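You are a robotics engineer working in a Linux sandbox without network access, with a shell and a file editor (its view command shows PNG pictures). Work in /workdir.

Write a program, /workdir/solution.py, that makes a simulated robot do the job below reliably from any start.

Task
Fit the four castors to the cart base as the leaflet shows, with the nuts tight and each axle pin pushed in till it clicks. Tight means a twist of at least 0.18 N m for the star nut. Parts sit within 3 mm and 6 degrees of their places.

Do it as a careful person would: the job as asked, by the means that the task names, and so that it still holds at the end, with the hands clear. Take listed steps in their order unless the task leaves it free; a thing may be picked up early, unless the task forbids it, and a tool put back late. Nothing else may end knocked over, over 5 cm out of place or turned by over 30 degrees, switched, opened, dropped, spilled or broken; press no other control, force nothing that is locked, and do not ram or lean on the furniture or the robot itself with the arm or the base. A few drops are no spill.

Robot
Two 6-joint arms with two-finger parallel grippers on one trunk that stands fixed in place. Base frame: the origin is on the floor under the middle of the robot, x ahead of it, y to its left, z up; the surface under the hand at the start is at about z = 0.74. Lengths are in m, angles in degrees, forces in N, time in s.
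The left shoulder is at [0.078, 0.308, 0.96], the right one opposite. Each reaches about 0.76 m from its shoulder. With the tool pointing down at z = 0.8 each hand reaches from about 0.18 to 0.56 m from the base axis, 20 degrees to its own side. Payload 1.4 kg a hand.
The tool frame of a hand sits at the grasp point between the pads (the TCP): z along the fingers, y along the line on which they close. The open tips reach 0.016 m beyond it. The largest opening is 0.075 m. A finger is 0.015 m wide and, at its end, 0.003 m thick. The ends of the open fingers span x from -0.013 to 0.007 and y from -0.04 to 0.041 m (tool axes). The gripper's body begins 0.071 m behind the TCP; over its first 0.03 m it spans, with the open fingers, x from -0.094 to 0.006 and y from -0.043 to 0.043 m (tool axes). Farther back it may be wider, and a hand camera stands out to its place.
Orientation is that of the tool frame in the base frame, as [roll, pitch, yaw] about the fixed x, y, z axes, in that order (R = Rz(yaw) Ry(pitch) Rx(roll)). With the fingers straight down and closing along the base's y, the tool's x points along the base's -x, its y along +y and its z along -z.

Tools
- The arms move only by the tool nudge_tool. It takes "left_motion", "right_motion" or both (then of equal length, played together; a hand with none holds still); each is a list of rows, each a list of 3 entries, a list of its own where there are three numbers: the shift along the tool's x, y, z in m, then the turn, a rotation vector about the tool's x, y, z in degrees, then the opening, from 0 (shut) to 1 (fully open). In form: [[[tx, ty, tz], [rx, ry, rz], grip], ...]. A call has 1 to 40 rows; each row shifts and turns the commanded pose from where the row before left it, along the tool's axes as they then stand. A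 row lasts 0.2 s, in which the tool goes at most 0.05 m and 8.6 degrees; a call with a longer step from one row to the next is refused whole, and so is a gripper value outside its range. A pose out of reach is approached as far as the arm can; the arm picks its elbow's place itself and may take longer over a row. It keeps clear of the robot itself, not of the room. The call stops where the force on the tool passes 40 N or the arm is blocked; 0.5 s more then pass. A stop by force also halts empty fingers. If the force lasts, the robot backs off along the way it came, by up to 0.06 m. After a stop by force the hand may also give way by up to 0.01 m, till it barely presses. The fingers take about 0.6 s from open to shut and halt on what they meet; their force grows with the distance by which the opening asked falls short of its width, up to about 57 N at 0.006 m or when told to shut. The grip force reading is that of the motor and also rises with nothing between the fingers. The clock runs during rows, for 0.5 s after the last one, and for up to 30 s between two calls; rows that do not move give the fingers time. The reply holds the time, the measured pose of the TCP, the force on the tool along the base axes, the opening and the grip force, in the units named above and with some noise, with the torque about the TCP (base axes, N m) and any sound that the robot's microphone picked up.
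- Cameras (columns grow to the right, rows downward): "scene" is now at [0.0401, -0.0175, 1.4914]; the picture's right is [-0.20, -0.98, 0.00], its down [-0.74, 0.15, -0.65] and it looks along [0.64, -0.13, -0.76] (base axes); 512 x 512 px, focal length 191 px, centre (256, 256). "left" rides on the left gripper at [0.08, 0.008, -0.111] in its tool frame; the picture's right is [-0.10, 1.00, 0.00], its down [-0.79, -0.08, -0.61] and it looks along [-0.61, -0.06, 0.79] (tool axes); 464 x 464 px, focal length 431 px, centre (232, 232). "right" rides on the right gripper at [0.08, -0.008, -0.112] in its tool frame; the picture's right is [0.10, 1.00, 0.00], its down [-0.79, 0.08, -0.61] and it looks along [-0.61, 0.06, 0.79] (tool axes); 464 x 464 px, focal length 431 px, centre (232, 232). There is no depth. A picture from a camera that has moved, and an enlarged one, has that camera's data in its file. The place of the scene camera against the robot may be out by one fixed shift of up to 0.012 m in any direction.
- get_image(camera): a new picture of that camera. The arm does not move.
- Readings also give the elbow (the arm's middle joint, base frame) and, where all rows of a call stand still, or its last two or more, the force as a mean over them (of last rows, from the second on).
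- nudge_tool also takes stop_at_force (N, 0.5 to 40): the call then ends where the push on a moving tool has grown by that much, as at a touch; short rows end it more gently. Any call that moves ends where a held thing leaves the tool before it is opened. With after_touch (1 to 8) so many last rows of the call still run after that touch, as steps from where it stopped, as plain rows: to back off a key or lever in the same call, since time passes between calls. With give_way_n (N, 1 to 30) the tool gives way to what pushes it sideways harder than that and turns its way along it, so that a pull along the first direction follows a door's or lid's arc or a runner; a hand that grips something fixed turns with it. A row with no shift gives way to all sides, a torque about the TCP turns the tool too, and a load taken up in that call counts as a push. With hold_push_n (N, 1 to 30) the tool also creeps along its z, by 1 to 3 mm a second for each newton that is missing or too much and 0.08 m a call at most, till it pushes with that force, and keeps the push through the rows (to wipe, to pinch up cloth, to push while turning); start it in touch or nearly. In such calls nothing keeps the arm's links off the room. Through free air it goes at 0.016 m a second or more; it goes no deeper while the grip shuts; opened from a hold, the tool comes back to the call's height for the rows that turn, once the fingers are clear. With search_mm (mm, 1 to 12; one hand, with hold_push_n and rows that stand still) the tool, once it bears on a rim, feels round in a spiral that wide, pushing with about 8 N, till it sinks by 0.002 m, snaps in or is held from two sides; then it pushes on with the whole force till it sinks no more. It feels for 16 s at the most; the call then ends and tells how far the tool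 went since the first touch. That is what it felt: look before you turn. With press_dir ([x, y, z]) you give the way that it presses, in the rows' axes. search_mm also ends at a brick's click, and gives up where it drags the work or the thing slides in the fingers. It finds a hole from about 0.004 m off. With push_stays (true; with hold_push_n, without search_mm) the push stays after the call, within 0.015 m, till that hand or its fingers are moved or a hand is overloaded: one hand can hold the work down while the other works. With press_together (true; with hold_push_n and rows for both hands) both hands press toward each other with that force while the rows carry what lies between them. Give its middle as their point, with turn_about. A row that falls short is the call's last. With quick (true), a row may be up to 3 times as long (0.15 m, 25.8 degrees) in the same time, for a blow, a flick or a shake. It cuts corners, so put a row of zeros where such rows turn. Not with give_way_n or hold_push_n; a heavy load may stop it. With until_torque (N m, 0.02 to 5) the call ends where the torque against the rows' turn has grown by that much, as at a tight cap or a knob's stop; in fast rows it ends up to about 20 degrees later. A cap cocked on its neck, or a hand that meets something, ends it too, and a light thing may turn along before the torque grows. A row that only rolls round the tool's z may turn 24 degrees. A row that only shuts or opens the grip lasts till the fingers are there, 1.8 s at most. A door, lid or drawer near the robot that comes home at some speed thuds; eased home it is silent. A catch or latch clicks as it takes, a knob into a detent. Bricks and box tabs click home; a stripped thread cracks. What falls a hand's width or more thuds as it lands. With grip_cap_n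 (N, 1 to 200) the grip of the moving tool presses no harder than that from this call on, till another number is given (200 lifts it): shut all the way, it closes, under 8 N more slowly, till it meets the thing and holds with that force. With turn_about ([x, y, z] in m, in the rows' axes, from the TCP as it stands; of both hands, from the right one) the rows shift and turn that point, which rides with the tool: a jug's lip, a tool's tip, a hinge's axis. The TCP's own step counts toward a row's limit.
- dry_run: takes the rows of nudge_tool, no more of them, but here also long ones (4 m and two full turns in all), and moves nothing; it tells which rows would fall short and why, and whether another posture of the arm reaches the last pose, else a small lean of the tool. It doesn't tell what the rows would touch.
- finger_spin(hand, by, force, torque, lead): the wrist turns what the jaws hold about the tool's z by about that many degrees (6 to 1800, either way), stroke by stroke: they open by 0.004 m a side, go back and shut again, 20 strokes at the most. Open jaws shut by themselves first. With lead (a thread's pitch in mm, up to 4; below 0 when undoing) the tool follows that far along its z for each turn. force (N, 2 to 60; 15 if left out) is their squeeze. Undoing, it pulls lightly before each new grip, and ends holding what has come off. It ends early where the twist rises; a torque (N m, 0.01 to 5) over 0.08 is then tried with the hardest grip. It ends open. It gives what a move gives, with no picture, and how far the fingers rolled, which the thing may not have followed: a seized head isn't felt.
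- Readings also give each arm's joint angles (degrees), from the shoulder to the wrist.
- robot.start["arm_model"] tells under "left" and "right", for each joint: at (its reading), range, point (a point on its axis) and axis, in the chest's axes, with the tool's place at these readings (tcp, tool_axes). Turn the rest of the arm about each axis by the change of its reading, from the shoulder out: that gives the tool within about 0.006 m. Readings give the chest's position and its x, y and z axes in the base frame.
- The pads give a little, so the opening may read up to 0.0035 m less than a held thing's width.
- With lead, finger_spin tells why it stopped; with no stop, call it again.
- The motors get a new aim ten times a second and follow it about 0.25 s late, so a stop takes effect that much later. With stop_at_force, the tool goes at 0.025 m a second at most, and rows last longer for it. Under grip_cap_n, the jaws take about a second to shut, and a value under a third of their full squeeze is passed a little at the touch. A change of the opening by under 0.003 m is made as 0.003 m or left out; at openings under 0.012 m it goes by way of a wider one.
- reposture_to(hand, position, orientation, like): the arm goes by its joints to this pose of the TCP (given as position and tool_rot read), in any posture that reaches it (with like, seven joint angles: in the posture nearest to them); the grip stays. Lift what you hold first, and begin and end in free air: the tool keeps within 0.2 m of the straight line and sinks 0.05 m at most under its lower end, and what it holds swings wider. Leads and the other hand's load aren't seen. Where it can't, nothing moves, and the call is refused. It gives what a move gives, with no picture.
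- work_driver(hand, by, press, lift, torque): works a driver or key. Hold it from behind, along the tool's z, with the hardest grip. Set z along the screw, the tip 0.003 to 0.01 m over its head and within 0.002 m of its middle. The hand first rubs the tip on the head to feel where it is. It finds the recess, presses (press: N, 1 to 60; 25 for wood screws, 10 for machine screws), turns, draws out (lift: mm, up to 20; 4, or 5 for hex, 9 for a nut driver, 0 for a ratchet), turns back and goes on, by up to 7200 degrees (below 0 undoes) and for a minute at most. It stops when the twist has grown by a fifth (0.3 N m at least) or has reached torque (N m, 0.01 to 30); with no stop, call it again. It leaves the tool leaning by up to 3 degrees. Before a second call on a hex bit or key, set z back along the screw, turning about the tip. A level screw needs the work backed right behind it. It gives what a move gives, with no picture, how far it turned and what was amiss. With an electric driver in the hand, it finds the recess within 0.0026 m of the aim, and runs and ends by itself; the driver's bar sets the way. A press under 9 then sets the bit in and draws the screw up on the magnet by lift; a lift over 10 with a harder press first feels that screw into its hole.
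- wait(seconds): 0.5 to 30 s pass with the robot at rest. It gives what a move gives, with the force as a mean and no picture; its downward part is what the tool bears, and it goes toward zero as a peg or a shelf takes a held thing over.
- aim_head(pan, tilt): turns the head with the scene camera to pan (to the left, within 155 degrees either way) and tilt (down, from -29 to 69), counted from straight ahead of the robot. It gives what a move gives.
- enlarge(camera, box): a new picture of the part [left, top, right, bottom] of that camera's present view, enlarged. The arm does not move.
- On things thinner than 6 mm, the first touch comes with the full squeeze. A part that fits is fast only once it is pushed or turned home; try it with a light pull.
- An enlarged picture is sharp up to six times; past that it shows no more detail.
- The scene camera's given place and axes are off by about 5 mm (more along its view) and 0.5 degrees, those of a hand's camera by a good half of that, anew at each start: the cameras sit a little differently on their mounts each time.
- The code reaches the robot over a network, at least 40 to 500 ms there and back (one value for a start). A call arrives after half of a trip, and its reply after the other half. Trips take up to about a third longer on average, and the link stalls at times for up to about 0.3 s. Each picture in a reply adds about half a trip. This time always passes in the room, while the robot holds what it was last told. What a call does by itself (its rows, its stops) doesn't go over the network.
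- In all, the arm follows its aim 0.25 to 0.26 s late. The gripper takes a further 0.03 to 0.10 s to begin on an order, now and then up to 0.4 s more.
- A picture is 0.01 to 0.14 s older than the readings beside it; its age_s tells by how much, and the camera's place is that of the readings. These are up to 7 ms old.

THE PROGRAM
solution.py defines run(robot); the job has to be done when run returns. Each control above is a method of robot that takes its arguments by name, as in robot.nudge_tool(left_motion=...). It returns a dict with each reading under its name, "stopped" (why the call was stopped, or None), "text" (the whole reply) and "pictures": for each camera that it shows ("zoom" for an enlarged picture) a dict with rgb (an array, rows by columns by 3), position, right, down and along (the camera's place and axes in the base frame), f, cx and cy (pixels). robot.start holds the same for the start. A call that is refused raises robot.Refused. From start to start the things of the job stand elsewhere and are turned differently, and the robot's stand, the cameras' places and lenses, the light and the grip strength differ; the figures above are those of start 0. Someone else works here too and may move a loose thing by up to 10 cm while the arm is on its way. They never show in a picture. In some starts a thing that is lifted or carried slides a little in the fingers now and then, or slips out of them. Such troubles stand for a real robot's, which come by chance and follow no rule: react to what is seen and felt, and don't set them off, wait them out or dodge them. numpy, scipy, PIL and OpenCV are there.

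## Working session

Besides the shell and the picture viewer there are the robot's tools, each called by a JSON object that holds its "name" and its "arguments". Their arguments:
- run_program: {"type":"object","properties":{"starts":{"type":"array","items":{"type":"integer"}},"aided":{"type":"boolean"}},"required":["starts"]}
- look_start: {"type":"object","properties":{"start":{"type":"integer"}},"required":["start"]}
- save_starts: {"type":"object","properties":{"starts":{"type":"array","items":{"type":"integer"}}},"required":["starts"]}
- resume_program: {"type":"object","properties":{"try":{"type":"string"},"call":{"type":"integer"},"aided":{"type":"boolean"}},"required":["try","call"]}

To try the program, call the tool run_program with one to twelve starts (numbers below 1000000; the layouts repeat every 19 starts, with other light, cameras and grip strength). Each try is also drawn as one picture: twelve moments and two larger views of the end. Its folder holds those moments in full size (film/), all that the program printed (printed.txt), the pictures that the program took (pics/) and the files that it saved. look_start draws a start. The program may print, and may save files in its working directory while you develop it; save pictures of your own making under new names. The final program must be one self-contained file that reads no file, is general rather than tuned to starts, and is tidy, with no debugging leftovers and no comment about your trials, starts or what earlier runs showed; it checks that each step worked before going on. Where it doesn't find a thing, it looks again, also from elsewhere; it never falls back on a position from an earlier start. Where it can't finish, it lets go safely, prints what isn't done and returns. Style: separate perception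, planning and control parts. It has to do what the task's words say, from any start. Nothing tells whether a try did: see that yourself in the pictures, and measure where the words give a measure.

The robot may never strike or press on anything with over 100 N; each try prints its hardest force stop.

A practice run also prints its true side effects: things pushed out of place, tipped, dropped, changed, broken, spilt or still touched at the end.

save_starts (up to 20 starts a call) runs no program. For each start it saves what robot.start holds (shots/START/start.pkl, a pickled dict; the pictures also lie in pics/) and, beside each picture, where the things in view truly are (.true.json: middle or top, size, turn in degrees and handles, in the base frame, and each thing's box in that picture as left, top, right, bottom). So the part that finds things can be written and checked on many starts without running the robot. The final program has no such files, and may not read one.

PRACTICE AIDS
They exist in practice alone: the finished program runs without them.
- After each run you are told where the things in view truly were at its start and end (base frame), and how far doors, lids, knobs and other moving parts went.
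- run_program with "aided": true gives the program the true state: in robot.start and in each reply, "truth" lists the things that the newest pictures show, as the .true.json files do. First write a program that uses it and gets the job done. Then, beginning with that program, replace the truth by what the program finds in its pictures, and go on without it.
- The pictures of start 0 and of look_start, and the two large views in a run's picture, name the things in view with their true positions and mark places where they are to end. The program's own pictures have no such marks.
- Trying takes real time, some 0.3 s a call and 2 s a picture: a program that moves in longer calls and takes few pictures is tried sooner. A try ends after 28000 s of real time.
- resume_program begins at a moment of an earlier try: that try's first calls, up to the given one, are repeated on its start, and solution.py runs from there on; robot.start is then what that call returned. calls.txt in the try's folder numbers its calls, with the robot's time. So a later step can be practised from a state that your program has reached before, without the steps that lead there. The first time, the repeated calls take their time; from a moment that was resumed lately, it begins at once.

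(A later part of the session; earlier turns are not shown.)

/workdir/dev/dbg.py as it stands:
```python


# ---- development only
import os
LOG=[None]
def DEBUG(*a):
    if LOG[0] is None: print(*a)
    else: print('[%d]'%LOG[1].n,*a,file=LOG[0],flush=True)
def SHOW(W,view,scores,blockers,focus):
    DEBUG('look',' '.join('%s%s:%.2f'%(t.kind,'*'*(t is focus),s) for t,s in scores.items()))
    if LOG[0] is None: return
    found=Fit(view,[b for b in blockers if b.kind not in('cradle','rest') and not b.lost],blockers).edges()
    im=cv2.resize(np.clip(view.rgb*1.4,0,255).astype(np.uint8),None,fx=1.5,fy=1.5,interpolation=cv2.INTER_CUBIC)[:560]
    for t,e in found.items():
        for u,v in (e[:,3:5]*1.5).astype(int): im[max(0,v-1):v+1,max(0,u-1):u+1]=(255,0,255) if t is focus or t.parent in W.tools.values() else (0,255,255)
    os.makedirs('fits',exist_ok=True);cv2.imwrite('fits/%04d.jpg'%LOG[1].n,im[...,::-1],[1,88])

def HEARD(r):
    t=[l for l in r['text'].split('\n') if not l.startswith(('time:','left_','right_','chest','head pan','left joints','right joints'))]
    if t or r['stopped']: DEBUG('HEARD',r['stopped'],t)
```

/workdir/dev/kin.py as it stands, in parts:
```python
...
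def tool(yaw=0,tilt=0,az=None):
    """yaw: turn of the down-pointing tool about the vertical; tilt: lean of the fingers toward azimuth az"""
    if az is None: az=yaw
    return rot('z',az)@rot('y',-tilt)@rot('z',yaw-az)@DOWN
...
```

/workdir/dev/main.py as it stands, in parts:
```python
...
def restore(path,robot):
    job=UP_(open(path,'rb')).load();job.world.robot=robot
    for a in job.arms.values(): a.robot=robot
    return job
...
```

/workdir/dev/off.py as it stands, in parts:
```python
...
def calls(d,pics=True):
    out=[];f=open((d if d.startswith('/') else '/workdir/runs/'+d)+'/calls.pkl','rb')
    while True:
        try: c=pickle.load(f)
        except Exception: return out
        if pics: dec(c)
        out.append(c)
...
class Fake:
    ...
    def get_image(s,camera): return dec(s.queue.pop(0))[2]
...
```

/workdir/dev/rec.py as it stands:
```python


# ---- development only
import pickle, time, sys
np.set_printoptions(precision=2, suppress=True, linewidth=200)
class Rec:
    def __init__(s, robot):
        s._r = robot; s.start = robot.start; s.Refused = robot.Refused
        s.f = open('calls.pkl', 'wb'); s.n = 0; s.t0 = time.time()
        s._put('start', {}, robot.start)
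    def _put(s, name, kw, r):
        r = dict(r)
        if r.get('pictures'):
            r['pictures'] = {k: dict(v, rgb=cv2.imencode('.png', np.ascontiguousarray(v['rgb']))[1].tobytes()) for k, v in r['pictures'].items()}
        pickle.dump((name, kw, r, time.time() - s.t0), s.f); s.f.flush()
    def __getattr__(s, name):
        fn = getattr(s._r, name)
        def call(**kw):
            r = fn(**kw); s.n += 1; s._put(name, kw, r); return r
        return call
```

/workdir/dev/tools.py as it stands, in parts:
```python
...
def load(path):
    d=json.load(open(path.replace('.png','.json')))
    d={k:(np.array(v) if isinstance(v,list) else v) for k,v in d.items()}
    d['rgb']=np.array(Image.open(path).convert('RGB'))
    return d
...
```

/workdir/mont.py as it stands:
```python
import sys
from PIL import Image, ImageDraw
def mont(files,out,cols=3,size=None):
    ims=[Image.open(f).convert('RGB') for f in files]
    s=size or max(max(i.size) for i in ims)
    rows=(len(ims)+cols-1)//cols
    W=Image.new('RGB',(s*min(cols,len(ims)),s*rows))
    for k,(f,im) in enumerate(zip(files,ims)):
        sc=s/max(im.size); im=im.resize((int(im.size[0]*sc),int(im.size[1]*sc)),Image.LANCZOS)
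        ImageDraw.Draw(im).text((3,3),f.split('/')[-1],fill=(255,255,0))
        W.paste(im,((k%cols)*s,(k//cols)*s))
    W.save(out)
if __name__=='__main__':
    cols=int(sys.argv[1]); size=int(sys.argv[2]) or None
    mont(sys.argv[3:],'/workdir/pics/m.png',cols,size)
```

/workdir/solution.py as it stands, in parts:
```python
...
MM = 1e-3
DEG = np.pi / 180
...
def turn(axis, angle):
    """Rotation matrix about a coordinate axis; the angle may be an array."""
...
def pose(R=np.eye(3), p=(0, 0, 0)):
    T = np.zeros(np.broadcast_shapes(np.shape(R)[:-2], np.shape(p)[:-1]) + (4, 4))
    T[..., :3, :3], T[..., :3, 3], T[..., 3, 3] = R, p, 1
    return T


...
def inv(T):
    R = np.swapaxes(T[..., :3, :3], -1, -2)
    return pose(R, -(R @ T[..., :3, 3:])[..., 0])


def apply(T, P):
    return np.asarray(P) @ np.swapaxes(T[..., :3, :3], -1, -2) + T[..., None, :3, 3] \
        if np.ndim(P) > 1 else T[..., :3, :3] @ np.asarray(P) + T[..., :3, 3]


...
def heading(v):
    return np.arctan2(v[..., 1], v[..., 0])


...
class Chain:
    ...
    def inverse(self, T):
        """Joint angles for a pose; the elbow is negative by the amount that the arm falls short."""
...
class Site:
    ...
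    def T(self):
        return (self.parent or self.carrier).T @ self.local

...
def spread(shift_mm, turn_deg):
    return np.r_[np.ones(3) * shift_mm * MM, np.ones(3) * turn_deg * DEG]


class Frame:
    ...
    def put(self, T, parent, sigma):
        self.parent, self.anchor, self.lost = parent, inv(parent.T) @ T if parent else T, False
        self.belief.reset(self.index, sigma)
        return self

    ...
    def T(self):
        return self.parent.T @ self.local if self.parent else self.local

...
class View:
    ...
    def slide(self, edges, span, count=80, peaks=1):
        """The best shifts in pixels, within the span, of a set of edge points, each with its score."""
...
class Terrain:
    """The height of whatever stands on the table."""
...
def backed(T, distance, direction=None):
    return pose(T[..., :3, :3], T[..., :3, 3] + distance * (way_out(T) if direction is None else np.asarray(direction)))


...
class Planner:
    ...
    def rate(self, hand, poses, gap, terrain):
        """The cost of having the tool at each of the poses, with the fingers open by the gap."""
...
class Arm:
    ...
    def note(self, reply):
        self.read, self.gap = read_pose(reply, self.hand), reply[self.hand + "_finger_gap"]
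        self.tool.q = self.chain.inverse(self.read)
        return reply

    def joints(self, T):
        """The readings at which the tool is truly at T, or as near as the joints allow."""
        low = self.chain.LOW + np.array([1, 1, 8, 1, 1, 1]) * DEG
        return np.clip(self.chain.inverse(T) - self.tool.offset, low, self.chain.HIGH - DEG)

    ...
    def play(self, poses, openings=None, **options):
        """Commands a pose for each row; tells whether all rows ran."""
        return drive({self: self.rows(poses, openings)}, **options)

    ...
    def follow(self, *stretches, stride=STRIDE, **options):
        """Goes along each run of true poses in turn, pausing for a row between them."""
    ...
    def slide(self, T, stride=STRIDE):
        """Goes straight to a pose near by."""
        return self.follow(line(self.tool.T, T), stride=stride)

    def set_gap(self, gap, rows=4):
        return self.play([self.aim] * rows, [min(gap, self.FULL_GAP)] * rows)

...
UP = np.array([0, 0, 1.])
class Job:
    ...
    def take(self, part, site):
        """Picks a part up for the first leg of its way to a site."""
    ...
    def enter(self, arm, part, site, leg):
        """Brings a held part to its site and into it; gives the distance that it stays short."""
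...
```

```bash
cd /workdir && grep -v glide runs/012_start7/log.txt | cut -c1-260 | tail -n 60
```

```text
[89] entered pad left -0.4 [ 0.26 -0.2   0.07] 0.18924282615936414
[92] look base:0.68 pad:0.80
[92] placed pad 0.80 [ 0.56 -0.12 -0.15] 0.7716341416154242
[92] ===== fork (-1, 1) [0.34 0.13]
[92] route fork (-1, 1) start 0.0 end 0.0 total 0.0 left 2 0 0
[94] look board:0.64 base:0.85 pad:0.86 fork:0.70 fork*:0.65
[94] hover change [-0.47  0.78  0.04 -0.07 -0.02  0.01]
[100] look board:0.78 fork:0.65 fork*:0.66
[105] gripped fork gap 27.5
[107] look fork*:0.65 board:0.71 fork:0.72
[107] held fork 0.65 gap 27.5 vs grip [-1.97  0.01 -1.54 -0.14 -0.04 -0.13]
[110] look fork*:0.61 base:0.73 pad:0.85
[110] held fork 0.61 gap 27.5 vs grip [-1.96  0.02 -1.55 -0.13  0.02 -0.13]
[115] look fork*:0.62 base:0.76 pad:0.85
[119] look fork*:0.65 base:0.71 pad:0.84
[119] gate fork [ 0.18 -1.76 17.73] 0.258776379198326
[126] look fork*:0.68 base:0.58 pad:0.64
[126] entered fork left 0.1 [ 0.48 -0.45  0.06] 0.0691996236646953
[129] look base:0.65 pad:0.87 fork:0.72
[129] placed fork 0.72 [ 0.51 -0.29  0.14] 0.4162322429016546
[129] ===== nut (-1, 1) [0.34 0.1 ]
[129] route nut (-1, 1) start 0.0 end 0.0 total 0.0 right 2 0 0
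[133] adopt nut 1 0 [0.47 0.46 0.35 0.35 0.34 0.29 0.28 0.27]
[133] look board:0.35 pin:0.70 nut:0.47 nut*:0.42
[133] hover change [ 33.7    2.31   9.22 -59.94   0.65  -0.04]
[133] route nut (-1, 1) start 0.7 end 0.0 total 7.2 right 5 35 2
[135] adopt nut 1 0 [0.43 0.42 0.4  0.36 0.25 0.24 0.21 0.2 ]
[135] look board:0.33 nut:0.51 nut*:0.42
[135] hover change [-35.39  -1.38  -9.34  59.99  -0.59  -0.07]
[135] route nut (-1, 1) start 0.0 end 0.0 total 0.0 right 2 0 0
[137] adopt nut 1 0 [0.6  0.43 0.4  0.4  0.4  0.28 0.24 0.19]
[137] look board:0.30 nut:0.58 nut*:0.52
[137] hover change [ 45.41   5.28   2.8  -67.48   0.5    0.08]
[137] route nut (-1, 1) start inf end 0.0 total inf left 0 -30 0
[137] TROUBLE no hand reaches behind a nut
[137] route nut (-1, 1) start inf end 0.0 total inf left 0 -30 0
[137] TROUBLE no hand reaches behind a nut
[137] route nut (-1, 1) start inf end 0.0 total inf left 0 -30 0
[137] TROUBLE no hand reaches behind a nut
[137] route nut (-1, 1) start inf end 0.0 total inf left 0 -30 0
[137] TROUBLE no hand reaches behind a nut
[137] route nut (-1, 1) start inf end 0.0 total inf left 0 -30 0
[137] TROUBLE no hand reaches behind a nut
[137] route nut (-1, 1) start inf end 0.0 total inf left 0 -30 0
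[137] TROUBLE no hand reaches behind a nut
[137] route nut (-1, 1) start inf end 0.0 total inf left 0 -30 0
[137] TROUBLE no hand reaches behind a nut
[137] route nut (-1, 1) start inf end 0.0 total inf left 0 -30 0
[137] TROUBLE no hand reaches behind a nut
[137] Traceback (most recent call last):
  File "solution.py", line 1749, in run
    job=Job(robot);job.assemble()
                   ~~~~~~~~~~~~^^
  File "solution.py", line 1670, in assemble
    self.fill(site)
    ~~~~~~~~~^^^^^^
  File "solution.py", line 1663, in fill
    raise Trouble("no %s could be fitted" % site.kind)
<run_path>.Trouble: no nut could be fitted
```

```bash
cd /workdir && grep -v glide runs/012_start14/log.txt | cut -c1-420 | awk '/===== nut/{f=1} f' | grep -v "look " | head -n 70
```

```text
[142] ===== nut (-1, 1) [0.35 0.06]
[142] route nut (-1, 1) start 0.0 end 0.0 total 0.0 right 2 0 0
[146] hover change [-2.52 -2.22  0.05  0.01  0.02 -0.  ]
[157] gripped nut gap 27.2
[159] held nut 0.69 gap 27.2 vs grip [ 0.14  0.01 -0.13 -0.11 -0.09  0.  ]
[161] held nut 0.71 gap 27.2 vs grip [ 0.07  0.06  0.01 -0.16  0.04  0.  ]
[170] gate nut [-0.82  0.55 14.21] 0.15963259225724
[173] entered nut left 11.2 [-0.76  0.65 11.83] 0.044286748824563855
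[174] HEARD None ['fingers rolled: 301.0', 'strokes: 4']
[175] nut [-0.29  0.33  6.18] 2.037231708993367
[176] HEARD None ['fingers rolled: 263.0', 'strokes: 3']
[177] nut [-10.35   8.77  16.09] 44.26737958266849
[178] HEARD None ['fingers rolled: 238.0', 'strokes: 4']
[179] nut [ -6.21 -11.    14.85] 26.318344749759714
[180] HEARD None ['fingers rolled: 193.0', 'strokes: 3']
[181] nut [-6.    7.03 14.44] 33.99338150382505
[184] placed nut 0.14 [-0. -0. -0.] 5.060693922432101e-16
[184] ===== wheel (-1, 1) [0.34 0.11]
[184] route wheel (-1, 1) start 0.0 end 0.0 total 0.1 right 2 15 0
[186] hover change [ 0.1   0.67 -0.07  0.    0.05  0.55]
[197] gripped wheel gap 52.8
[199] held wheel 0.63 gap 52.8 vs grip [ 1.27  0.03 -0.22  0.05 -0.1   0.17]
[202] held wheel 0.64 gap 52.8 vs grip [ 1.3   0.03 -0.33  0.03 -0.18  0.13]
[211] gate wheel [ 0.11 -0.56 38.24] 0.21399768064214736
[225] entered wheel left -0.7 [ 0.    0.64 -0.15] 0.0599917175623168
[228] placed wheel 0.55 [-0.22  0.2  -0.66] 0.2505686873154319
[228] ===== pin (-1, 1) [0.33 0.11]
[228] route pin (-1, 1) start 0.1 end 0.4 total 0.8 right 3 20 0
[231] hover change [ 0.56 -0.38 -0.19 -0.01  0.03  0.87]
[242] gripped pin gap 12.4
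[244] held pin 0.64 gap 12.4 vs grip [ 0.96  0.18  0.42 -0.31 -0.52 -0.85]
[246] held pin 0.59 gap 12.4 vs grip [ 0.87  0.19  0.64 -0.22 -0.92 -0.61]
[255] gate pin [-28.13   2.07   1.38] 0.7970315273733329
[262] entered pin left 5.5 [-15.83  -0.56  -0.71] 0.9146024129422783
[272] gate pin [-28.34   0.38   2.33] 0.2934449234214639
[279] entered pin left 5.2 [-15.88  -0.21  -1.07] 0.7207702849388564
[289] gate pin [-30.13   0.45   0.75] 0.494989087344557
[297] entered pin left 3.5 [-14.26  -0.47  -0.96] 0.9955990215383931
[307] gate pin [-29.12   0.92   0.76] 0.22357128233317006
[315] entered pin left 3.6 [-14.65  -0.45  -0.52] 1.3118765979425713
[316] TROUBLE the pin does not go on
[316] Traceback (most recent call last):
  File "solution.py", line 1749, in run
    job=Job(robot);job.assemble()
                   ~~~~~~~~~~~~^^
  File "solution.py", line 1670, in assemble
    self.fill(site)
    ~~~~~~~~~^^^^^^
  File "solution.py", line 1657, in fill
    return self.fit(self.arms[leg.hand], part, site, leg)
           ~~~~~~~~^^^^^^^^^^^^^^^^^^^^^^^^^^^^^^^^^^^^^^
  File "solution.py", line 1604, in fit
    self.enter(arm, part, site, leg)
    ~~~~~~~~~~^^^^^^^^^^^^^^^^^^^^^^
  File "solution.py", line 1601, in enter
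    raise Trouble("the %s does not go on" % part.kind)
<run_path>.Trouble: the pin does not go on
```

```bash
cd /workdir && ls runs/012_start7/fits runs/012_start14/fits | tr '\n' ' '; python3 mont.py 3 400 runs/012_start7/fits/013{3,5,7}.jpg runs/012_start14/fits/01{73,75,77,79,81,84}.jpg; cat dev/off.py; python3 - <<'E'
import pickle
f=open('/workdir/runs/012_start14/calls.pkl','rb');L=[]
try:
    while 1:L.append(pickle.load(f))
except EOFError:pass
for i in (174,176):print(L[i][0],L[i][1],L[i][2]['text'],{k:v for k,v in L[i][2].items() if k not in('text',) and not k.startswith(('left','right'))})
E
```

```text
runs/012_start14/fits: 0012.jpg 0014.jpg 0020.jpg 0030.jpg 0050.jpg 0051.jpg 0054.jpg 0060.jpg 0067.jpg 0070.jpg 0075.jpg 0079.jpg 0089.jpg 0092.jpg 0094.jpg 0100.jpg 0107.jpg 0110.jpg 0115.jpg 0119.jpg 0122.jpg 0128.jpg 0132.jpg 0139.jpg 0142.jpg 0146.jpg 0152.jpg 0159.jpg 0161.jpg 0166.jpg 0170.jpg 0173.jpg 0175.jpg 0177.jpg 0179.jpg 0181.jpg 0184.jpg 0186.jpg 0192.jpg 0199.jpg 0202.jpg 0207.jpg 0211.jpg 0225.jpg 0228.jpg 0231.jpg 0237.jpg 0244.jpg 0246.jpg 0251.jpg 0255.jpg 0262.jpg 0268.jpg 0272.jpg 0279.jpg 0285.jpg 0289.jpg 0297.jpg 0303.jpg 0307.jpg 0315.jpg  runs/012_start7/fits: 0012.jpg 0014.jpg 0020.jpg 0030.jpg 0050.jpg 0051.jpg 0054.jpg 0060.jpg 0067.jpg 0070.jpg 0075.jpg 0079.jpg 0089.jpg 0092.jpg 0094.jpg 0100.jpg 0107.jpg 0110.jpg 0115.jpg 0119.jpg 0126.jpg 0129.jpg 0133.jpg 0135.jpg 0137.jpg """offline helpers: import * after building the source parts"""
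import sys,pickle,json,glob,time
from PIL import Image
import os
for f in sorted(glob.glob('/workdir/src/p*.py')): exec(compile(open(f).read(),f,'exec'))
np.set_printoptions(precision=2,suppress=True,linewidth=200)
def calls(d,pics=True):
    out=[];f=open((d if d.startswith('/') else '/workdir/runs/'+d)+'/calls.pkl','rb')
    while True:
        try: c=pickle.load(f)
        except Exception: return out
        if pics: dec(c)
        out.append(c)
def dec(c):
    for v in (c[2].get('pictures') or {}).values():
        if isinstance(v['rgb'],bytes): v['rgb']=cv2.imdecode(np.frombuffer(v['rgb'],np.uint8),1)
    return c
def pic(c): return list(dec(c)[2]['pictures'].values())[0]
def readT(r,h): return pose(Rotation.from_euler('xyz',r[h+'_tool_rot'],degrees=True).as_matrix(),r[h+'_position'])
def tile(ims,cols,out='/workdir/pics/m.png',size=None):
    if size: ims=[cv2.resize(i,(size,int(size*i.shape[0]/i.shape[1])),interpolation=cv2.INTER_AREA) for i in ims]
    h=max(i.shape[0] for i in ims);w=max(i.shape[1] for i in ims)
    W=np.zeros((h*((len(ims)+cols-1)//cols),w*min(cols,len(ims)),3),np.uint8)
    for k,i in enumerate(ims):
        if i.ndim==2: i=np.dstack([i]*3)
        W[k//cols*h:k//cols*h+i.shape[0],k%cols*w:k%cols*w+i.shape[1]]=i
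    Image.fromarray(W).save(out)
def crop(im,box,sc,gain=1,grid=10):
    l,t,r,b=box
    im=cv2.resize(im[t:b,l:r],None,fx=sc,fy=sc,interpolation=cv2.INTER_CUBIC)
    im=np.clip(im*float(gain),0,255).astype(np.uint8)
    for x in range((l//grid+1)*grid,r,grid):
        cv2.line(im,(int((x-l)*sc),0),(int((x-l)*sc),6),(255,255,0),1)
        if x%(2*grid)==0: cv2.putText(im,str(x),(int((x-l)*sc)-10,18),0,.35,(255,255,0))
    for y in range((t//grid+1)*grid,b,grid):
        cv2.line(im,(0,int((y-t)*sc)),(6,int((y-t)*sc)),(255,255,0),1)
        if y%(2*grid)==0: cv2.putText(im,str(y),(8,int((y-t)*sc)+4),0,.35,(255,255,0))
    return im
def draw(view,found,sc=1,gain=1.):
    im=cv2.resize(np.clip(view.rgb*gain,0,255).astype(np.uint8),None,fx=sc,fy=sc,interpolation=cv2.INTER_CUBIC)
    for e in (found.values() if isinstance(found,dict) else found):
        for u,v,w in np.c_[e[:,3:5]*sc,e[:,8]]:
            if 0<=u<im.shape[1] and 0<=v<im.shape[0]: im[max(0,int(v)-1):int(v)+1,int(u)]=(255,0,255) if w==1 else (0,255,255)
    return im
exec(open("/workdir/dev/dbg.py").read())
NAMES={'cart base':'base','bumper pad':'pad','castor fork':'fork','castor wheel':'wheel','axle pin':'pin','star nut':'nut'}
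def versus(W,truth,kinds=None):
    out=[]
    for t in truth:
        k=NAMES.get(t['name'])
        c=[p for p in W.known() if p.kind==k]
        if not c or kinds and k not in kinds: continue
        p=min(c,key=lambda p:np.linalg.norm(p.middle-t['centre']));out.append((k,(p.middle-t['centre'])*1e3,np.arccos(np.clip(p.T[2,2],-1,1))/DEG,t['tilt']))
    return out
class Fake:
    def __init__(s,C): s.C=C;s.start=dec(C[0])[2];s.queue=[]
    def get_image(s,camera): return dec(s.queue.pop(0))[2]
    def enlarge(s,camera,box):
        if box[2]-box[0]>150:
            p=dict(pic(s.C[4]));l,t,r,b=box;k=512/(r-l)
            p.update(rgb=cv2.resize(p['rgb'][t:b,l:r],(512,512),interpolation=cv2.INTER_CUBIC),f=p['f']*k,cx=(p['cx']-l)*k,cy=(p['cy']-t)*k)
            return {'pictures':{'zoom':p}}
        s.n=getattr(s,'n',-1)+1;return dec(s.C[5+s.n%4])[2]
finger_spin {'hand': 'right', 'by': 720, 'force': 15, 'torque': 0.25, 'lead': 1.5} time: 293.8
left_position: [0.172, 0.3905, 0.9416]
left_tool_rot: [-179.5, 0.6, -139.7]
left_ft_force: [-1.0, 0.1, -0.4]
left_mean force: [0.31, 0.37, -0.03]
left_wrist_torque: [0.03, -0.01, 0.01]
left_finger_gap: 0.0444
left_grip_force: 0.1
left_joint angles: [-39.6, -18.8, 0.0, 128.9, 69.3, 89.5, 0.6]
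left_elbow: [0.01, 0.2581, 1.21]
right_position: [0.3511, 0.0631, 0.8264]
right_tool_rot: [178.8, -2.5, 128.7]
right_ft_force: [-0.8, -0.9, -0.1]
right_mean force: [-0.16, -0.39, 0.2]
right_wrist_torque: [0.0, 0.01, 0.01]
right_finger_gap: 0.0744
right_grip_force: 0.1
right_joint angles: [45.1, 46.5, 0.0, 75.1, 57.0, 87.7, 96.4]
right_elbow: [0.209, -0.1501, 1.1419]
chest position: [0.0001, -0.0001, 0.96]
chest axes: [[1.0, 0.0, 0.0], [0.0, 1.0, 0.0], [0.0, 0.0, 1.0]]
head pan, tilt: [-0.1, 55.9]
fingers rolled: 301.0
strokes: 4 {'stopped': None, 'time': 293.8, 'chest position': [0.0001, -0.0001, 0.96], 'chest axes': [[1.0, 0.0, 0.0], [0.0, 1.0, 0.0], [0.0, 0.0, 1.0]], 'head pan, tilt': [-0.1, 55.9], 'fingers rolled': 301.0, 'strokes': 4, 'pictures': {}}
finger_spin {'hand': 'right', 'by': 720, 'force': 15, 'torque': 0.25, 'lead': 1.5} time: 358.9
left_position: [0.1716, 0.3901, 0.9414]
left_tool_rot: [-179.4, 0.5, -139.7]
left_ft_force: [0.2, 0.2, 0.5]
left_mean force: [0.23, 0.0, -0.06]
left_wrist_torque: [0.0, -0.01, -0.01]
left_finger_gap: 0.0444
left_grip_force: 0.1
left_joint angles: [-39.7, -18.9, 0.0, 129.0, 69.3, 89.5, 0.6]
left_elbow: [0.01, 0.2581, 1.21]
right_position: [0.347, 0.0646, 0.8193]
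right_tool_rot: [179.1, -1.3, 130.8]
right_ft_force: [1.5, 0.5, -0.6]
right_mean force: [0.47, 0.19, 0.22]
right_wrist_torque: [-0.03, -0.01, 0.01]
right_finger_gap: 0.075
right_grip_force: 0.0
right_joint angles: [45.9, 47.3, 0.0, 75.0, 56.7, 88.8, 95.2]
right_elbow: [0.209, -0.1461, 1.139]
chest position: [0.0001, -0.0001, 0.96]
chest axes: [[1.0, 0.0, 0.0], [0.0, 1.0, 0.0], [0.0, 0.0, 1.0]]
head pan, tilt: [-0.1, 55.9]
fingers rolled: 263.0
strokes: 3 {'stopped': None, 'time': 358.9, 'chest position': [0.0001, -0.0001, 0.96], 'chest axes': [[1.0, 0.0, 0.0], [0.0, 1.0, 0.0], [0.0, 0.0, 1.0]], 'head pan, tilt': [-0.1, 55.9], 'fingers rolled': 263.0, 'strokes': 3, 'pictures': {}}
```

View /workdir/pics/m.png

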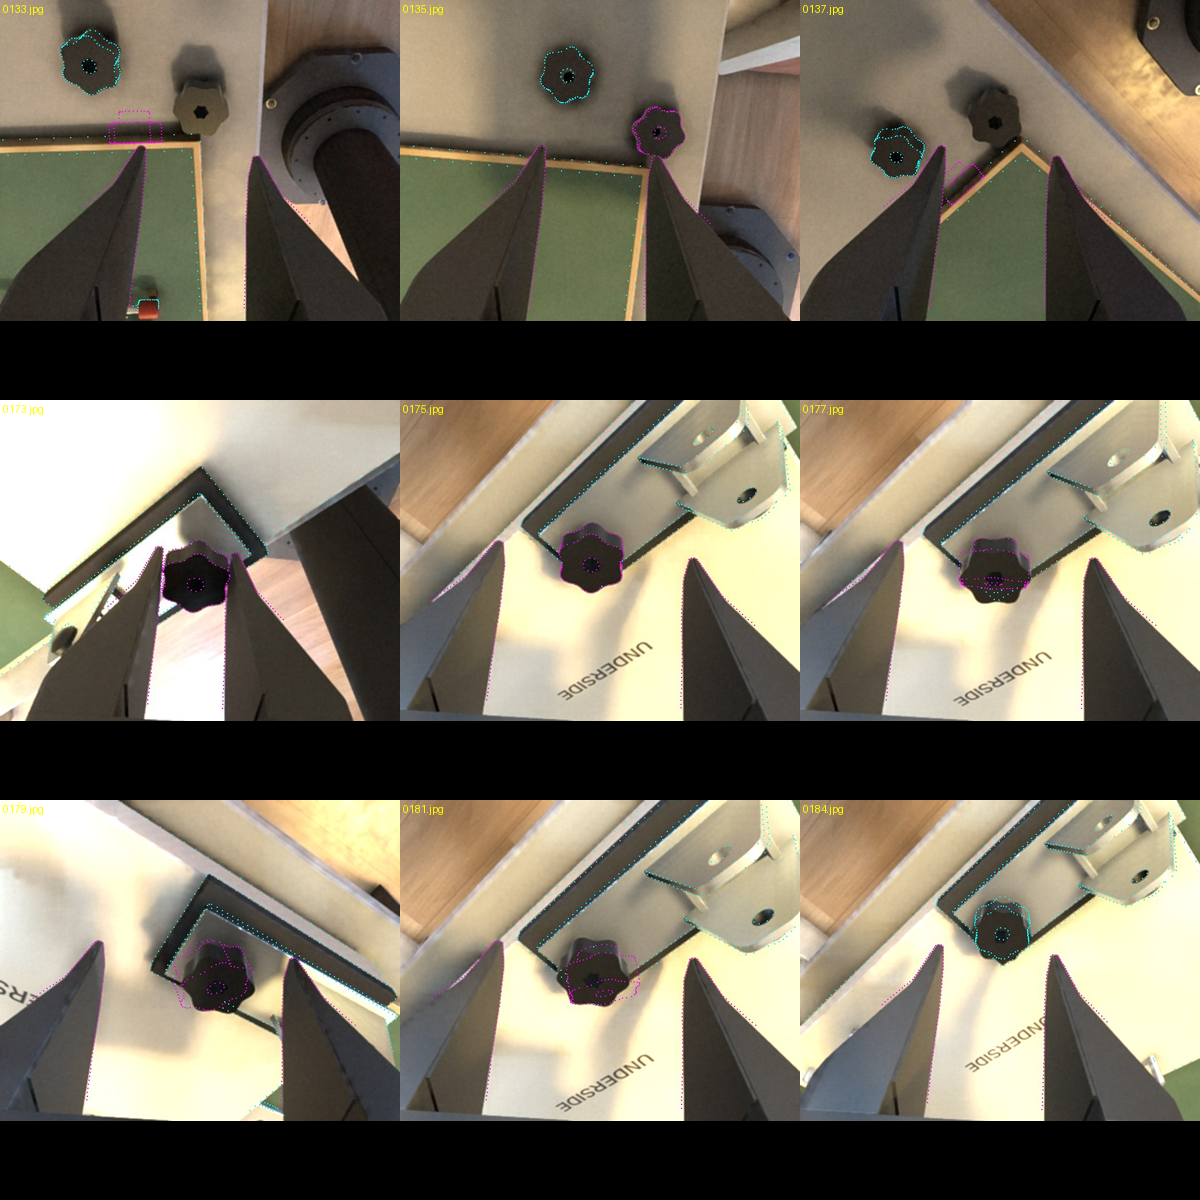

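```bash
cd /workdir && sed -n '170,186p' runs/012_start14/calls.txt | cut -c1-150; awk '/^\[255\]/{f=1} /^\[263\]/{f=0} f' runs/012_start14/log.txt | cut -c1-200;  awk '/^\[307\]/{f=1} /^\[316\]/{f=0} f' runs/012_start14/log.txt | cut -c1-200; python3 mont.py 3 400 runs/012_start14/fits/0{255,262,315}.jpg
```

```text
170 225.4 s get_image
171 226.8 s nudge_tool
172 227.8 s nudge_tool
173 228.1 s get_image
174 293.8 s finger_spin
175 294.1 s get_image
176 358.9 s finger_spin
177 359.2 s get_image
178 448.7 s finger_spin
179 449.0 s get_image
180 518.8 s finger_spin
181 519.1 s get_image
182 521.8 s nudge_tool
183 523.0 s nudge_tool
184 523.4 s get_image
185 527.2 s nudge_tool
186 527.5 s get_image
[255] look pin*:0.67 board:0.57 base:0.73 pad:0.83 pad:0.84 pad:0.77 pad:0.83 fork:0.62 fork:0.65 wheel:0.20 nut:0.24
[255] gate pin [-28.13   2.07   1.38] 0.7970315273733329
[256]   glide 16.0 left 16.8 [ 0.   -0.26  0.48 -0.42 -0.47  0.19] q [-0.29  0.03  0.03 -0.21 -0.62 -0.01] u [-0.12 -0.06  0.66 -0.21 -0.44 -0.7 ]
[257]   glide 13.1 left 14.7 [ 0.01 -1.07 -0.38 -0.21 -0.17  0.13] q [-0.2   0.29 -0.6   0.21 -0.26 -0.03] u [-0.14  0.21  0.03  0.13 -0.59 -0.73]
[258]   glide 10.2 left 11.1 [ 0.   -0.14 -0.08  0.09  0.03  0.01] q [-0.06  0.19 -0.36  0.21  0.06 -0.07] u [-0.07  0.21  0.06  0.2  -0.45 -0.78]
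[259]   glide 7.2 left 8.2 [ 0.   -0.23 -0.79  0.08  0.05  0.1 ] q [-0.06  0.17 -0.5   0.37  0.09  0.03] u [-0.09  0.26 -0.2   0.44 -0.38 -0.7 ]
[260]   glide 4.3 left 6.5 [ 0.   -0.32 -1.48 -0.    0.28  0.16] q [-0.12  0.1  -0.52  0.27  0.24  0.01] u [-0.17  0.25 -0.39  0.47 -0.16 -0.72]
[261]   glide 1.4 left 5.5 [ 0.   -0.7  -1.01  0.02  0.81  0.44] q [-0.12  0.24 -0.62  0.05  0.75  0.2 ] u [-0.22  0.43 -0.68  0.35  0.52 -0.52]
[262] look pin*:0.63 board:0.58 base:0.66 pad:0.81 pad:0.84 pad:0.77 pad:0.83 fork:0.62 fork:0.61 wheel:0.32 nut:0.21
[262] entered pin left 5.5 [-15.83  -0.56  -0.71] 0.9146024129422783
[265]   glide 41.0 left 41.3 [ 0.01 -2.02 -4.75 -0.49 -0.13  0.06] q [-0.05 -0.27 -0.65  0.56 -0.33  0.07] u [ 0.06 -0.82 -0.78  0.87 -0.41 -0.47]
[266]   glide 36.6 left 36.7 [-0.    0.27  0.97  0.09 -0.05 -0.07] q [-0.04  0.12  0.02 -0.07 -0.02 -0.11] u [ 0.04 -0.55 -0.36  0.46 -0.33 -0.62]
[267]   glide 32.1 left 30.9 [-0.01  2.23  5.31  0.62 -0.46 -0.09] q [-0.04  0.5   0.32 -0.09 -0.16 -0.11] u [ 0.03 -0.12 -0.06  0.42 -0.48 -0.66]
[268] look pin*:0.62 board:0.55 base:0.80 pad:0.81 pad:0.83 pad:0.77 pad:0.83 fork:0.63 fork:0.65 nut:0.25
[269]   glide 27.7 left 28.1 [-0.    0.39  2.34  0.25 -0.19  0.12] q [-0.08  0.44 -0.25  0.14 -0.05  0.05] u [-0.    0.29 -0.37  0.55 -0.3  -0.55]
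[270]   glide 23.3 left 23.0 [-0.    0.09  1.22  0.25 -0.16  0.12] q [ 0.03  0.33 -0.32  0.32 -0.    0.15] u [ 0.07  0.36 -0.54  0.79 -0.28 -0.43]
[271]   glide 18.9 left 18.6 [ 0.   -0.08  1.55  0.05 -0.12  0.05] q [ 0.01  0.19  0.01 -0.08 -0.07  0.08] u [ 0.07  0.33 -0.32  0.5  -0.35 -0.44]
[272] look pin*:0.66 board:0.55 base:0.80 pad:0.82 pad:0.84 pad:0.77 pad:0.82 fork:0.62 fork:0.65 nut:0.23
[272] gate pin [-28.34   0.38   2.33] 0.2934449234214639
[273]   glide 16.0 left 15.7 [-0.    0.38  0.3   0.1  -0.28 -0.03] q [-0.07  0.13 -0.18  0.26 -0.21 -0.07] u [ 0.02  0.5  -0.55  0.79 -0.46 -0.55]
[274]   glide 13.1 left 14.6 [ 0.   -0.73 -0.76 -0.08 -0.06 -0.1 ] q [-0.15  0.22 -0.57  0.25 -0.13 -0.24] u [-0.1   0.64 -1.02  0.88 -0.6  -0.75]
[275]   glide 10.2 left 10.6 [ 0.   -0.11 -1.05  0.22  0.15 -0.13] q [ 0.05  0.12 -0.46  0.42  0.22 -0.12] u [ 0.05  0.62 -1.1   1.15 -0.34 -0.71]
[276]   glide 7.2 left 8.6 [-0.    0.33 -0.53  0.04  0.38  0.01] q [-0.04 -0.1   0.08 -0.16  0.34 -0.09] u [-0.02  0.44 -0.72  0.71 -0.07 -0.72]
[277]   glide 4.3 left 6.3 [ 0.   -0.17 -0.91 -0.06  0.41  0.08] q [-0.08 -0.05 -0.1  -0.12  0.32 -0.05] u [-0.07  0.46 -0.88  0.69  0.15 -0.72]
[278]   glide 1.4 left 5.2 [ 0.   -0.46 -1.25 -0.36  0.45  0.39] q [-0.29 -0.04 -0.17 -0.3   0.22  0.07] u [-0.31  0.44 -0.99  0.47  0.35 -0.61]
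[279] look pin*:0.63 board:0.61 base:0.74 pad:0.82 pad:0.83 pad:0.78 pad:0.83 fork:0.62 fork:0.60 wheel:0.45 nut:0.23
[279] entered pin left 5.2 [-15.88  -0.21  -1.07] 0.7207702849388564
[282]   glide 41.0 left 39.8 [ 0.   -0.06 -0.03  0.   -0.16 -0.57] q [ 0.08 -0.1   0.17 -0.13 -0.21 -0.49] u [ 0.05 -0.51  0.38  0.17 -0.48 -0.84]
[283]   glide 36.6 left 35.1 [-0.    0.48  2.94  0.37 -0.13 -0.17] q [ 0.16  0.32  0.11 -0.04  0.04 -0.02] u [ 0.16 -0.12  0.38  0.2  -0.37 -0.57]
[284]   glide 32.1 left 30.9 [-0.01  1.3   1.75  0.27 -0.11 -0.2 ] q [ 0.08 -0.03  0.44 -0.17  0.01 -0.13] u [ 0.13 -0.36  0.75  0.06 -0.38 -0.69]
[285] look pin*:0.61 board:0.55 base:0.83 pad:0.81 pad:0.82 pad:0.78 pad:0.83 fork:0.64 fork:0.68 nut:0.22
[286]   glide 27.7 left 27.3 [ 0.   -0.04 -0.15 -0.09  0.05  0.02] q [ 0.06 -0.15  0.23 -0.16  0.01  0.08] u [ 0.16 -0.39  0.79 -0.   -0.32 -0.62]
[287]   glide 23.3 left 24.2 [ 0.   -0.35 -1.16 -0.09  0.07  0.01] q [-0.07 -0.02 -0.23  0.12  0.01 -0.06] u [ 0.05 -0.32  0.42  0.21 -0.32 -0.73]
[288]   glide 18.9 left 20.2 [-0.    0.29  0.68  0.09 -0.02  0.07] q [-0.15  0.22 -0.23  0.07  0.01 -0.09] u [-0.05 -0.09  0.34  0.21 -0.3  -0.78]
[289] look pin*:0.63 board:0.55 base:0.80 pad:0.81 pad:0.83 pad:0.77 pad:0.84 fork:0.64 fork:0.67 nut:0.21
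[289] gate pin [-30.13   0.45   0.75] 0.494989087344557
[290]   glide 16.0 left 16.3 [ 0.   -0.61 -0.83 -0.09 -0.46 -0.02] q [-0.17  0.25 -0.67  0.53 -0.47 -0.12] u [-0.14  0.13 -0.31  0.72 -0.64 -0.87]
[291]   glide 13.1 left 14.0 [ 0.   -0.27 -0.22  0.15  0.25 -0.1 ] q [ 0.02  0.16 -0.33  0.14  0.27 -0.13] u [-0.02  0.14 -0.24  0.55 -0.3  -0.93]
[292]   glide 10.2 left 11.7 [-0.    0.35 -0.11  0.04  0.19  0.37] q [-0.12  0.08 -0.16  0.08  0.22  0.23] u [-0.15  0.12 -0.19  0.53 -0.16 -0.62]
[293]   glide 7.2 left 8.9 [ 0.   -0.34  0.13 -0.15  0.33  0.51] q [-0.07  0.03  0.   -0.22  0.28  0.41] u [-0.15  0.09 -0.08  0.26  0.13 -0.35]
[294]   glide 4.3 left 6.6 [ 0.   -0.54 -0.87 -0.15  0.33  0.21] q [-0.13  0.04 -0.26 -0.07  0.22  0.05] u [-0.23  0.12 -0.34  0.34  0.26 -0.57]
[295]   glide 1.4 left 4.8 [ 0.   -0.61 -0.82 -0.43  0.56  0.32] q [-0.22 -0.17  0.16 -0.63  0.28  0.06] u [-0.36 -0.08 -0.02 -0.25  0.56 -0.54]
[296]   glide -1.5 left 3.5 [ 0.   -0.6  -0.8  -0.53  0.69  0.49] q [-0.36 -0.1   0.05 -0.73  0.34  0.07] u [-0.59 -0.07 -0.07 -0.57  0.81 -0.51]
[297] look pin*:0.60 board:0.60 base:0.73 pad:0.80 pad:0.84 pad:0.78 pad:0.83 fork:0.63 fork:0.43 wheel:0.28 nut:0.21
[297] entered pin left 3.5 [-14.26  -0.47  -0.96] 0.9955990215383931
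[300]   glide 41.0 left 40.0 [-0.    0.06 -2.19 -0.14 -0.26 -0.14] q [-0.01 -0.29 -0.02  0.27 -0.31 -0.11] u [ 0.02 -0.89 -0.03  0.57 -0.61 -0.68]
[301]   glide 36.6 left 36.6 [ 0.   -0.6   0.22  0.07  0.17  0.19] q [ 0.1   0.16 -0.23  0.12  0.23  0.27] u [ 0.12 -0.55 -0.24  0.53 -0.29 -0.35]
[302]   glide 32.1 left 32.4 [-0.    0.45  3.71  0.43 -0.02  0.3 ] q [ 0.02  0.61 -0.22  0.08  0.22  0.3 ] u [ 0.08 -0.05 -0.32  0.53 -0.13 -0.22]
[303] look pin*:0.59 board:0.51 base:0.82 pad:0.83 pad:0.82 pad:0.77 pad:0.83 fork:0.62 fork:0.66 nut:0.22
[304]   glide 27.7 left 29.1 [-0.01  1.3   2.52  0.16 -0.31  0.04] q [-0.3   0.3   0.04 -0.12 -0.24 -0.23] u [-0.1   0.2  -0.19  0.34 -0.31 -0.48]
[305]   glide 23.3 left 24.2 [-0.01  1.61  1.29  0.24 -0.39 -0.03] q [-0.27  0.22 -0.11  0.21 -0.27 -0.28] u [-0.2   0.23 -0.32  0.62 -0.59 -0.62]
[306]   glide 18.9 left 19.2 [-0.01  1.12  0.3   0.46  0.23 -0.21] q [ 0.06  0.1  -0.11  0.25  0.4  -0.22] u [ 0.04  0.19 -0.35  0.74 -0.19 -0.66]
[307] look pin*:0.64 board:0.55 base:0.79 pad:0.81 pad:0.84 pad:0.77 pad:0.83 fork:0.62 fork:0.65 nut:0.21
[307] gate pin [-29.12   0.92   0.76] 0.22357128233317006
[308]   glide 16.0 left 16.3 [-0.01  1.39 -0.04 -0.2   0.07  0.23] q [-0.12 -0.47  0.84 -0.55 -0.02  0.12] u [-0.04 -0.2   0.36  0.18 -0.22 -0.48]
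[309]   glide 13.1 left 14.0 [-0.01  1.49 -0.29 -0.01 -0.03  0.18] q [-0.2  -0.22  0.32 -0.1  -0.04 -0.01] u [-0.16 -0.13  0.18  0.41 -0.25 -0.56]
[310]   glide 10.2 left 11.5 [ 0.   -0.72 -0.47 -0.11  0.1   0.25] q [-0.08  0.16 -0.39  0.13  0.06  0.16] u [-0.12  0.17 -0.42  0.6  -0.18 -0.39]
[311]   glide 7.2 left 7.8 [ 0.   -0.2  -0.41 -0.02  0.01  0.18] q [-0.04  0.07 -0.23  0.16  0.02  0.14] u [-0.11  0.14 -0.39  0.68 -0.17 -0.36]
[312]   glide 4.3 left 5.4 [ 0.   -0.17 -0.53  0.01  0.53  0.05] q [ 0.07 -0.13  0.14 -0.25  0.47  0.06] u [-0.01 -0.04 -0.11  0.32  0.29 -0.39]
[313]   glide 1.4 left 4.7 [ 0.   -0.35  0.08 -0.08  0.74  0.02] q [-0.1   0.02  0.01 -0.52  0.58 -0.17] u [-0.16  0.07 -0.18 -0.03  0.73 -0.6 ]
[314]   glide -1.5 left 3.6 [ 0.   -0.84  0.14 -0.36  0.98  0.23] q [-0.24 -0.01  0.11 -0.93  0.65 -0.1 ] u [-0.33  0.04 -0.09 -0.63  1.21 -0.59]
[315] look pin*:0.64 board:0.60 base:0.75 pad:0.80 pad:0.84 pad:0.79 pad:0.85 fork:0.62 fork:0.44 wheel:0.17 nut:0.22
[315] entered pin left 3.6 [-14.65  -0.45  -0.52] 1.3118765979425713
[316] TROUBLE the pin does not go on
[316] Traceback (most recent call last):
  File "solution.py", line 1749, in run
    job=Job(robot);job.assemble()
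                   ~~~~~~~~~~~~^^
  File "solution.py", line 1670, in assemble
    self.fill(site)
    ~~~~~~~~~^^^^^^
  File "solution.py", line 1657, in fill
    return self.fit(self.arms[leg.hand], part, site, leg)
           ~~~~~~~~^^^^^^^^^^^^^^^^^^^^^^^^^^^^^^^^^^^^^^
  File "solution.py", line 1604, in fit
    self.enter(arm, part, site, leg)
    ~~~~~~~~~~^^^^^^^^^^^^^^^^^^^^^^
  File "solution.py", line 1601, in enter
    raise Trouble("the %s does not go on" % part.kind)
<run_path>.Trouble: the pin does not go on

[307] look pin*:0.64 board:0.55 base:0.79 pad:0.81 pad:0.84 pad:0.77 pad:0.83 fork:0.62 fork:0.65 nut:0.21
[307] gate pin [-29.12   0.92   0.76] 0.22357128233317006
[308]   glide 16.0 left 16.3 [-0.01  1.39 -0.04 -0.2   0.07  0.23] q [-0.12 -0.47  0.84 -0.55 -0.02  0.12] u [-0.04 -0.2   0.36  0.18 -0.22 -0.48]
[309]   glide 13.1 left 14.0 [-0.01  1.49 -0.29 -0.01 -0.03  0.18] q [-0.2  -0.22  0.32 -0.1  -0.04 -0.01] u [-0.16 -0.13  0.18  0.41 -0.25 -0.56]
[310]   glide 10.2 left 11.5 [ 0.   -0.72 -0.47 -0.11  0.1   0.25] q [-0.08  0.16 -0.39  0.13  0.06  0.16] u [-0.12  0.17 -0.42  0.6  -0.18 -0.39]
[311]   glide 7.2 left 7.8 [ 0.   -0.2  -0.41 -0.02  0.01  0.18] q [-0.04  0.07 -0.23  0.16  0.02  0.14] u [-0.11  0.14 -0.39  0.68 -0.17 -0.36]
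[312]   glide 4.3 left 5.4 [ 0.   -0.17 -0.53  0.01  0.53  0.05] q [ 0.07 -0.13  0.14 -0.25  0.47  0.06] u [-0.01 -0.04 -0.11  0.32  0.29 -0.39]
[313]   glide 1.4 left 4.7 [ 0.   -0.35  0.08 -0.08  0.74  0.02] q [-0.1   0.02  0.01 -0.52  0.58 -0.17] u [-0.16  0.07 -0.18 -0.03  0.73 -0.6 ]
[314]   glide -1.5 left 3.6 [ 0.   -0.84  0.14 -0.36  0.98  0.23] q [-0.24 -0.01  0.11 -0.93  0.65 -0.1 ] u [-0.33  0.04 -0.09 -0.63  1.21 -0.59]
[315] look pin*:0.64 board:0.60 base:0.75 pad:0.80 pad:0.84 pad:0.79 pad:0.85 fork:0.62 fork:0.44 wheel:0.17 nut:0.22
[315] entered pin left 3.6 [-14.65  -0.45  -0.52] 1.3118765979425713
```

View /workdir/pics/m.png

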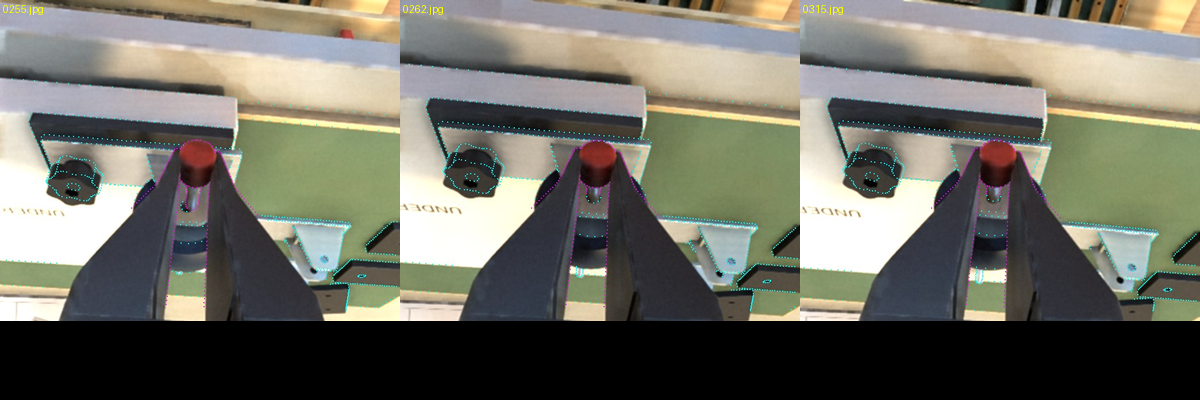

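```bash
cd /workdir && cat > dev/exp7.py <<'E'
def truthof(robot,arm,name,near):
    r=robot.get_image(camera=arm.hand)
    c=[t for t in r.get('truth',[]) if t['name']==name]
    if not c: return None
    t=min(c,key=lambda t:np.linalg.norm(np.array(t['centre'])-near));return np.array(t['centre'])*1e3,t.get('turn'),t.get('tilt')
def run(robot):
    robot=Rec(robot);LOG[:]=[open('log.txt','w'),robot]
    robot.n=int(STATE[-8:-4]);job=restore(STATE,robot);W=job.world
    site=[s for s in W.sites if s.kind=='nut' and s.corner==(-1,1)][0]
    part=min([p for p in W.parts if p.kind=='nut' and not p.lost],key=lambda p:p.T[0,3])
    leg=job.take(part,site);arm=job.arms[leg.hand]
    ang=np.arange(-360,361,15)
    terrain=Terrain(W,[part])
    loc=pose(turn('z',-ang*DEG))@leg.leave
    c=job.planner.rate(leg.hand,site.T@loc,.04,terrain)
    DEBUG('arc',[(a,round(x,1),round(q/DEG)) for a,x,q in zip(ang.tolist(),c.tolist(),arm.joints(site.T@loc)[:,5].tolist())][12:37])
    q6=arm.joints(site.T@loc)[:,5]
    k=24
    while np.isfinite(c[k+1]) and abs(q6[k+1]-q6[k])<1 and c[k+1]<4 and k<24+6:k+=1
    j=k
    while np.isfinite(c[j-1]) and abs(q6[j-1]-q6[j])<1 and c[j-1]<4 and k-j<12:j-=1
    j=k-(k-j)//4*4
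    DEBUG('stroke',ang[j],ang[k])
    job.enter(arm,part,site,leg)
    DEBUG('truth',truthof(robot,arm,'star nut',site.T[:3,3]))
    h=(part.T[2,3]-site.T[2,3])
    first=24
    def rd(tag):
        r=robot.wait(seconds=.5);arm.note(r)
        DEBUG(tag,'u',(arm.chain.inverse(arm.aim)-arm.tool.q)/DEG,'tq',np.array(r[arm.hand+'_wrist_torque']),'F',np.array(r[arm.hand+'_mean force']),'gap %.1f'%(arm.gap/MM),'pos',apply(inv(site.T),arm.tool.T[:3,3])/MM,'yaw %.1f'%(heading(arm.tool.T[:3,0])/DEG))
    for n in range(14):
        if h>1.2*MM:
            ok=arm.follow(backed(site.T@loc[first:k+1],h-3*MM,UP),until_torque=.3)
            rd('end %d %s'%(n,ok))
        else:
            for a in np.arange(ang[first],ang[k]+1,3):
                ok=arm.follow(backed(site.T@pose(turn('z',-np.array([a])*DEG))@leg.leave,0,UP))
                rd(' slow %d %s'%(a,ok))
                if abs((arm.chain.inverse(arm.aim)-arm.tool.q)[5])>9*DEG: break
            else: a=None
            if a is not None:
                arm.play([arm.read]*3)
                arm.set_gap(.04);DEBUG('truth',truthof(robot,arm,'star nut',site.T[:3,3]));break
        arm.set_gap(.04,3)
        if n==0: part.put(part.T,W.base,spread(1,1))
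        t=truthof(robot,arm,'star nut',site.T[:3,3]);DEBUG('truth',t)
        h=t[0][2]*MM-.7943
        arm.follow(backed(site.T@loc[k:j-1:-1],h,UP));first=j
        rd('back')
        arm.set_gap(0,4)
        rd('shut')
    arm.slide(backed(arm.tool.T,.05))
E
cat src/p*.py dev/rec.py dev/dbg.py > solution.py; echo "KINDS=STEPS;SITES=None;STATE='/workdir/runs/012_start14/state_0142.pkl'" >> solution.py; sed '/^def run/,$d' dev/main.py >> solution.py; cat dev/exp7.py >> solution.py; ls runs/012_start14; python3 -c "
import json;print(json.load(open([f for f in __import__('glob').glob('/workdir/shots/14/pics/*scene*.true.json')][0])))" | cut -c1-900
```

```text
calls.pkl
calls.txt
film
film.png
fits
log.txt
pics
printed.txt
solution.py
state_0051.pkl
state_0092.pkl
state_0142.pkl
state_0184.pkl
state_0228.pkl
{'time_s': 0.0, 'things': [{'name': 'cart base', 'centre': [0.545, -0.03, 0.773], 'size': [0.304, 0.204, 0.049], 'yaw': -90.0, 'tilt': 0, 'foot_top_z': [0.749, 0.798], 'box': [209, 187, 304, 245]}, {'name': 'bumper pad', 'centre': [0.392, 0.348, 0.753], 'size': [0.104, 0.05, 0.008], 'yaw': -90.0, 'tilt': 0, 'foot_top_z': [0.749, 0.757], 'box': [119, 254, 156, 272]}, {'name': 'castor fork', 'centre': [0.392, 0.21, 0.771], 'size': [0.104, 0.044, 0.036], 'yaw': -90.0, 'tilt': 90, 'foot_top_z': [0.749, 0.793], 'box': [165, 250, 199, 267]}, {'name': 'castor wheel', 'centre': [0.392, -0.251, 0.776], 'size': [0.054, 0.054, 0.02], 'yaw': -90.0, 'tilt': 90, 'foot_top_z': [0.747, 0.804], 'box': [319, 241, 338, 254]}, {'name': 'bumper pad', 'centre': [0.474, 0.348, 0.753], 'size': [0.104, 0.05, 0.008], 'yaw': -90.0, 'tilt': 0, 'foot_top_z': [0.749, 0.757], 'box': [124, 233, 159, 249]}, {'name': 'ca
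```

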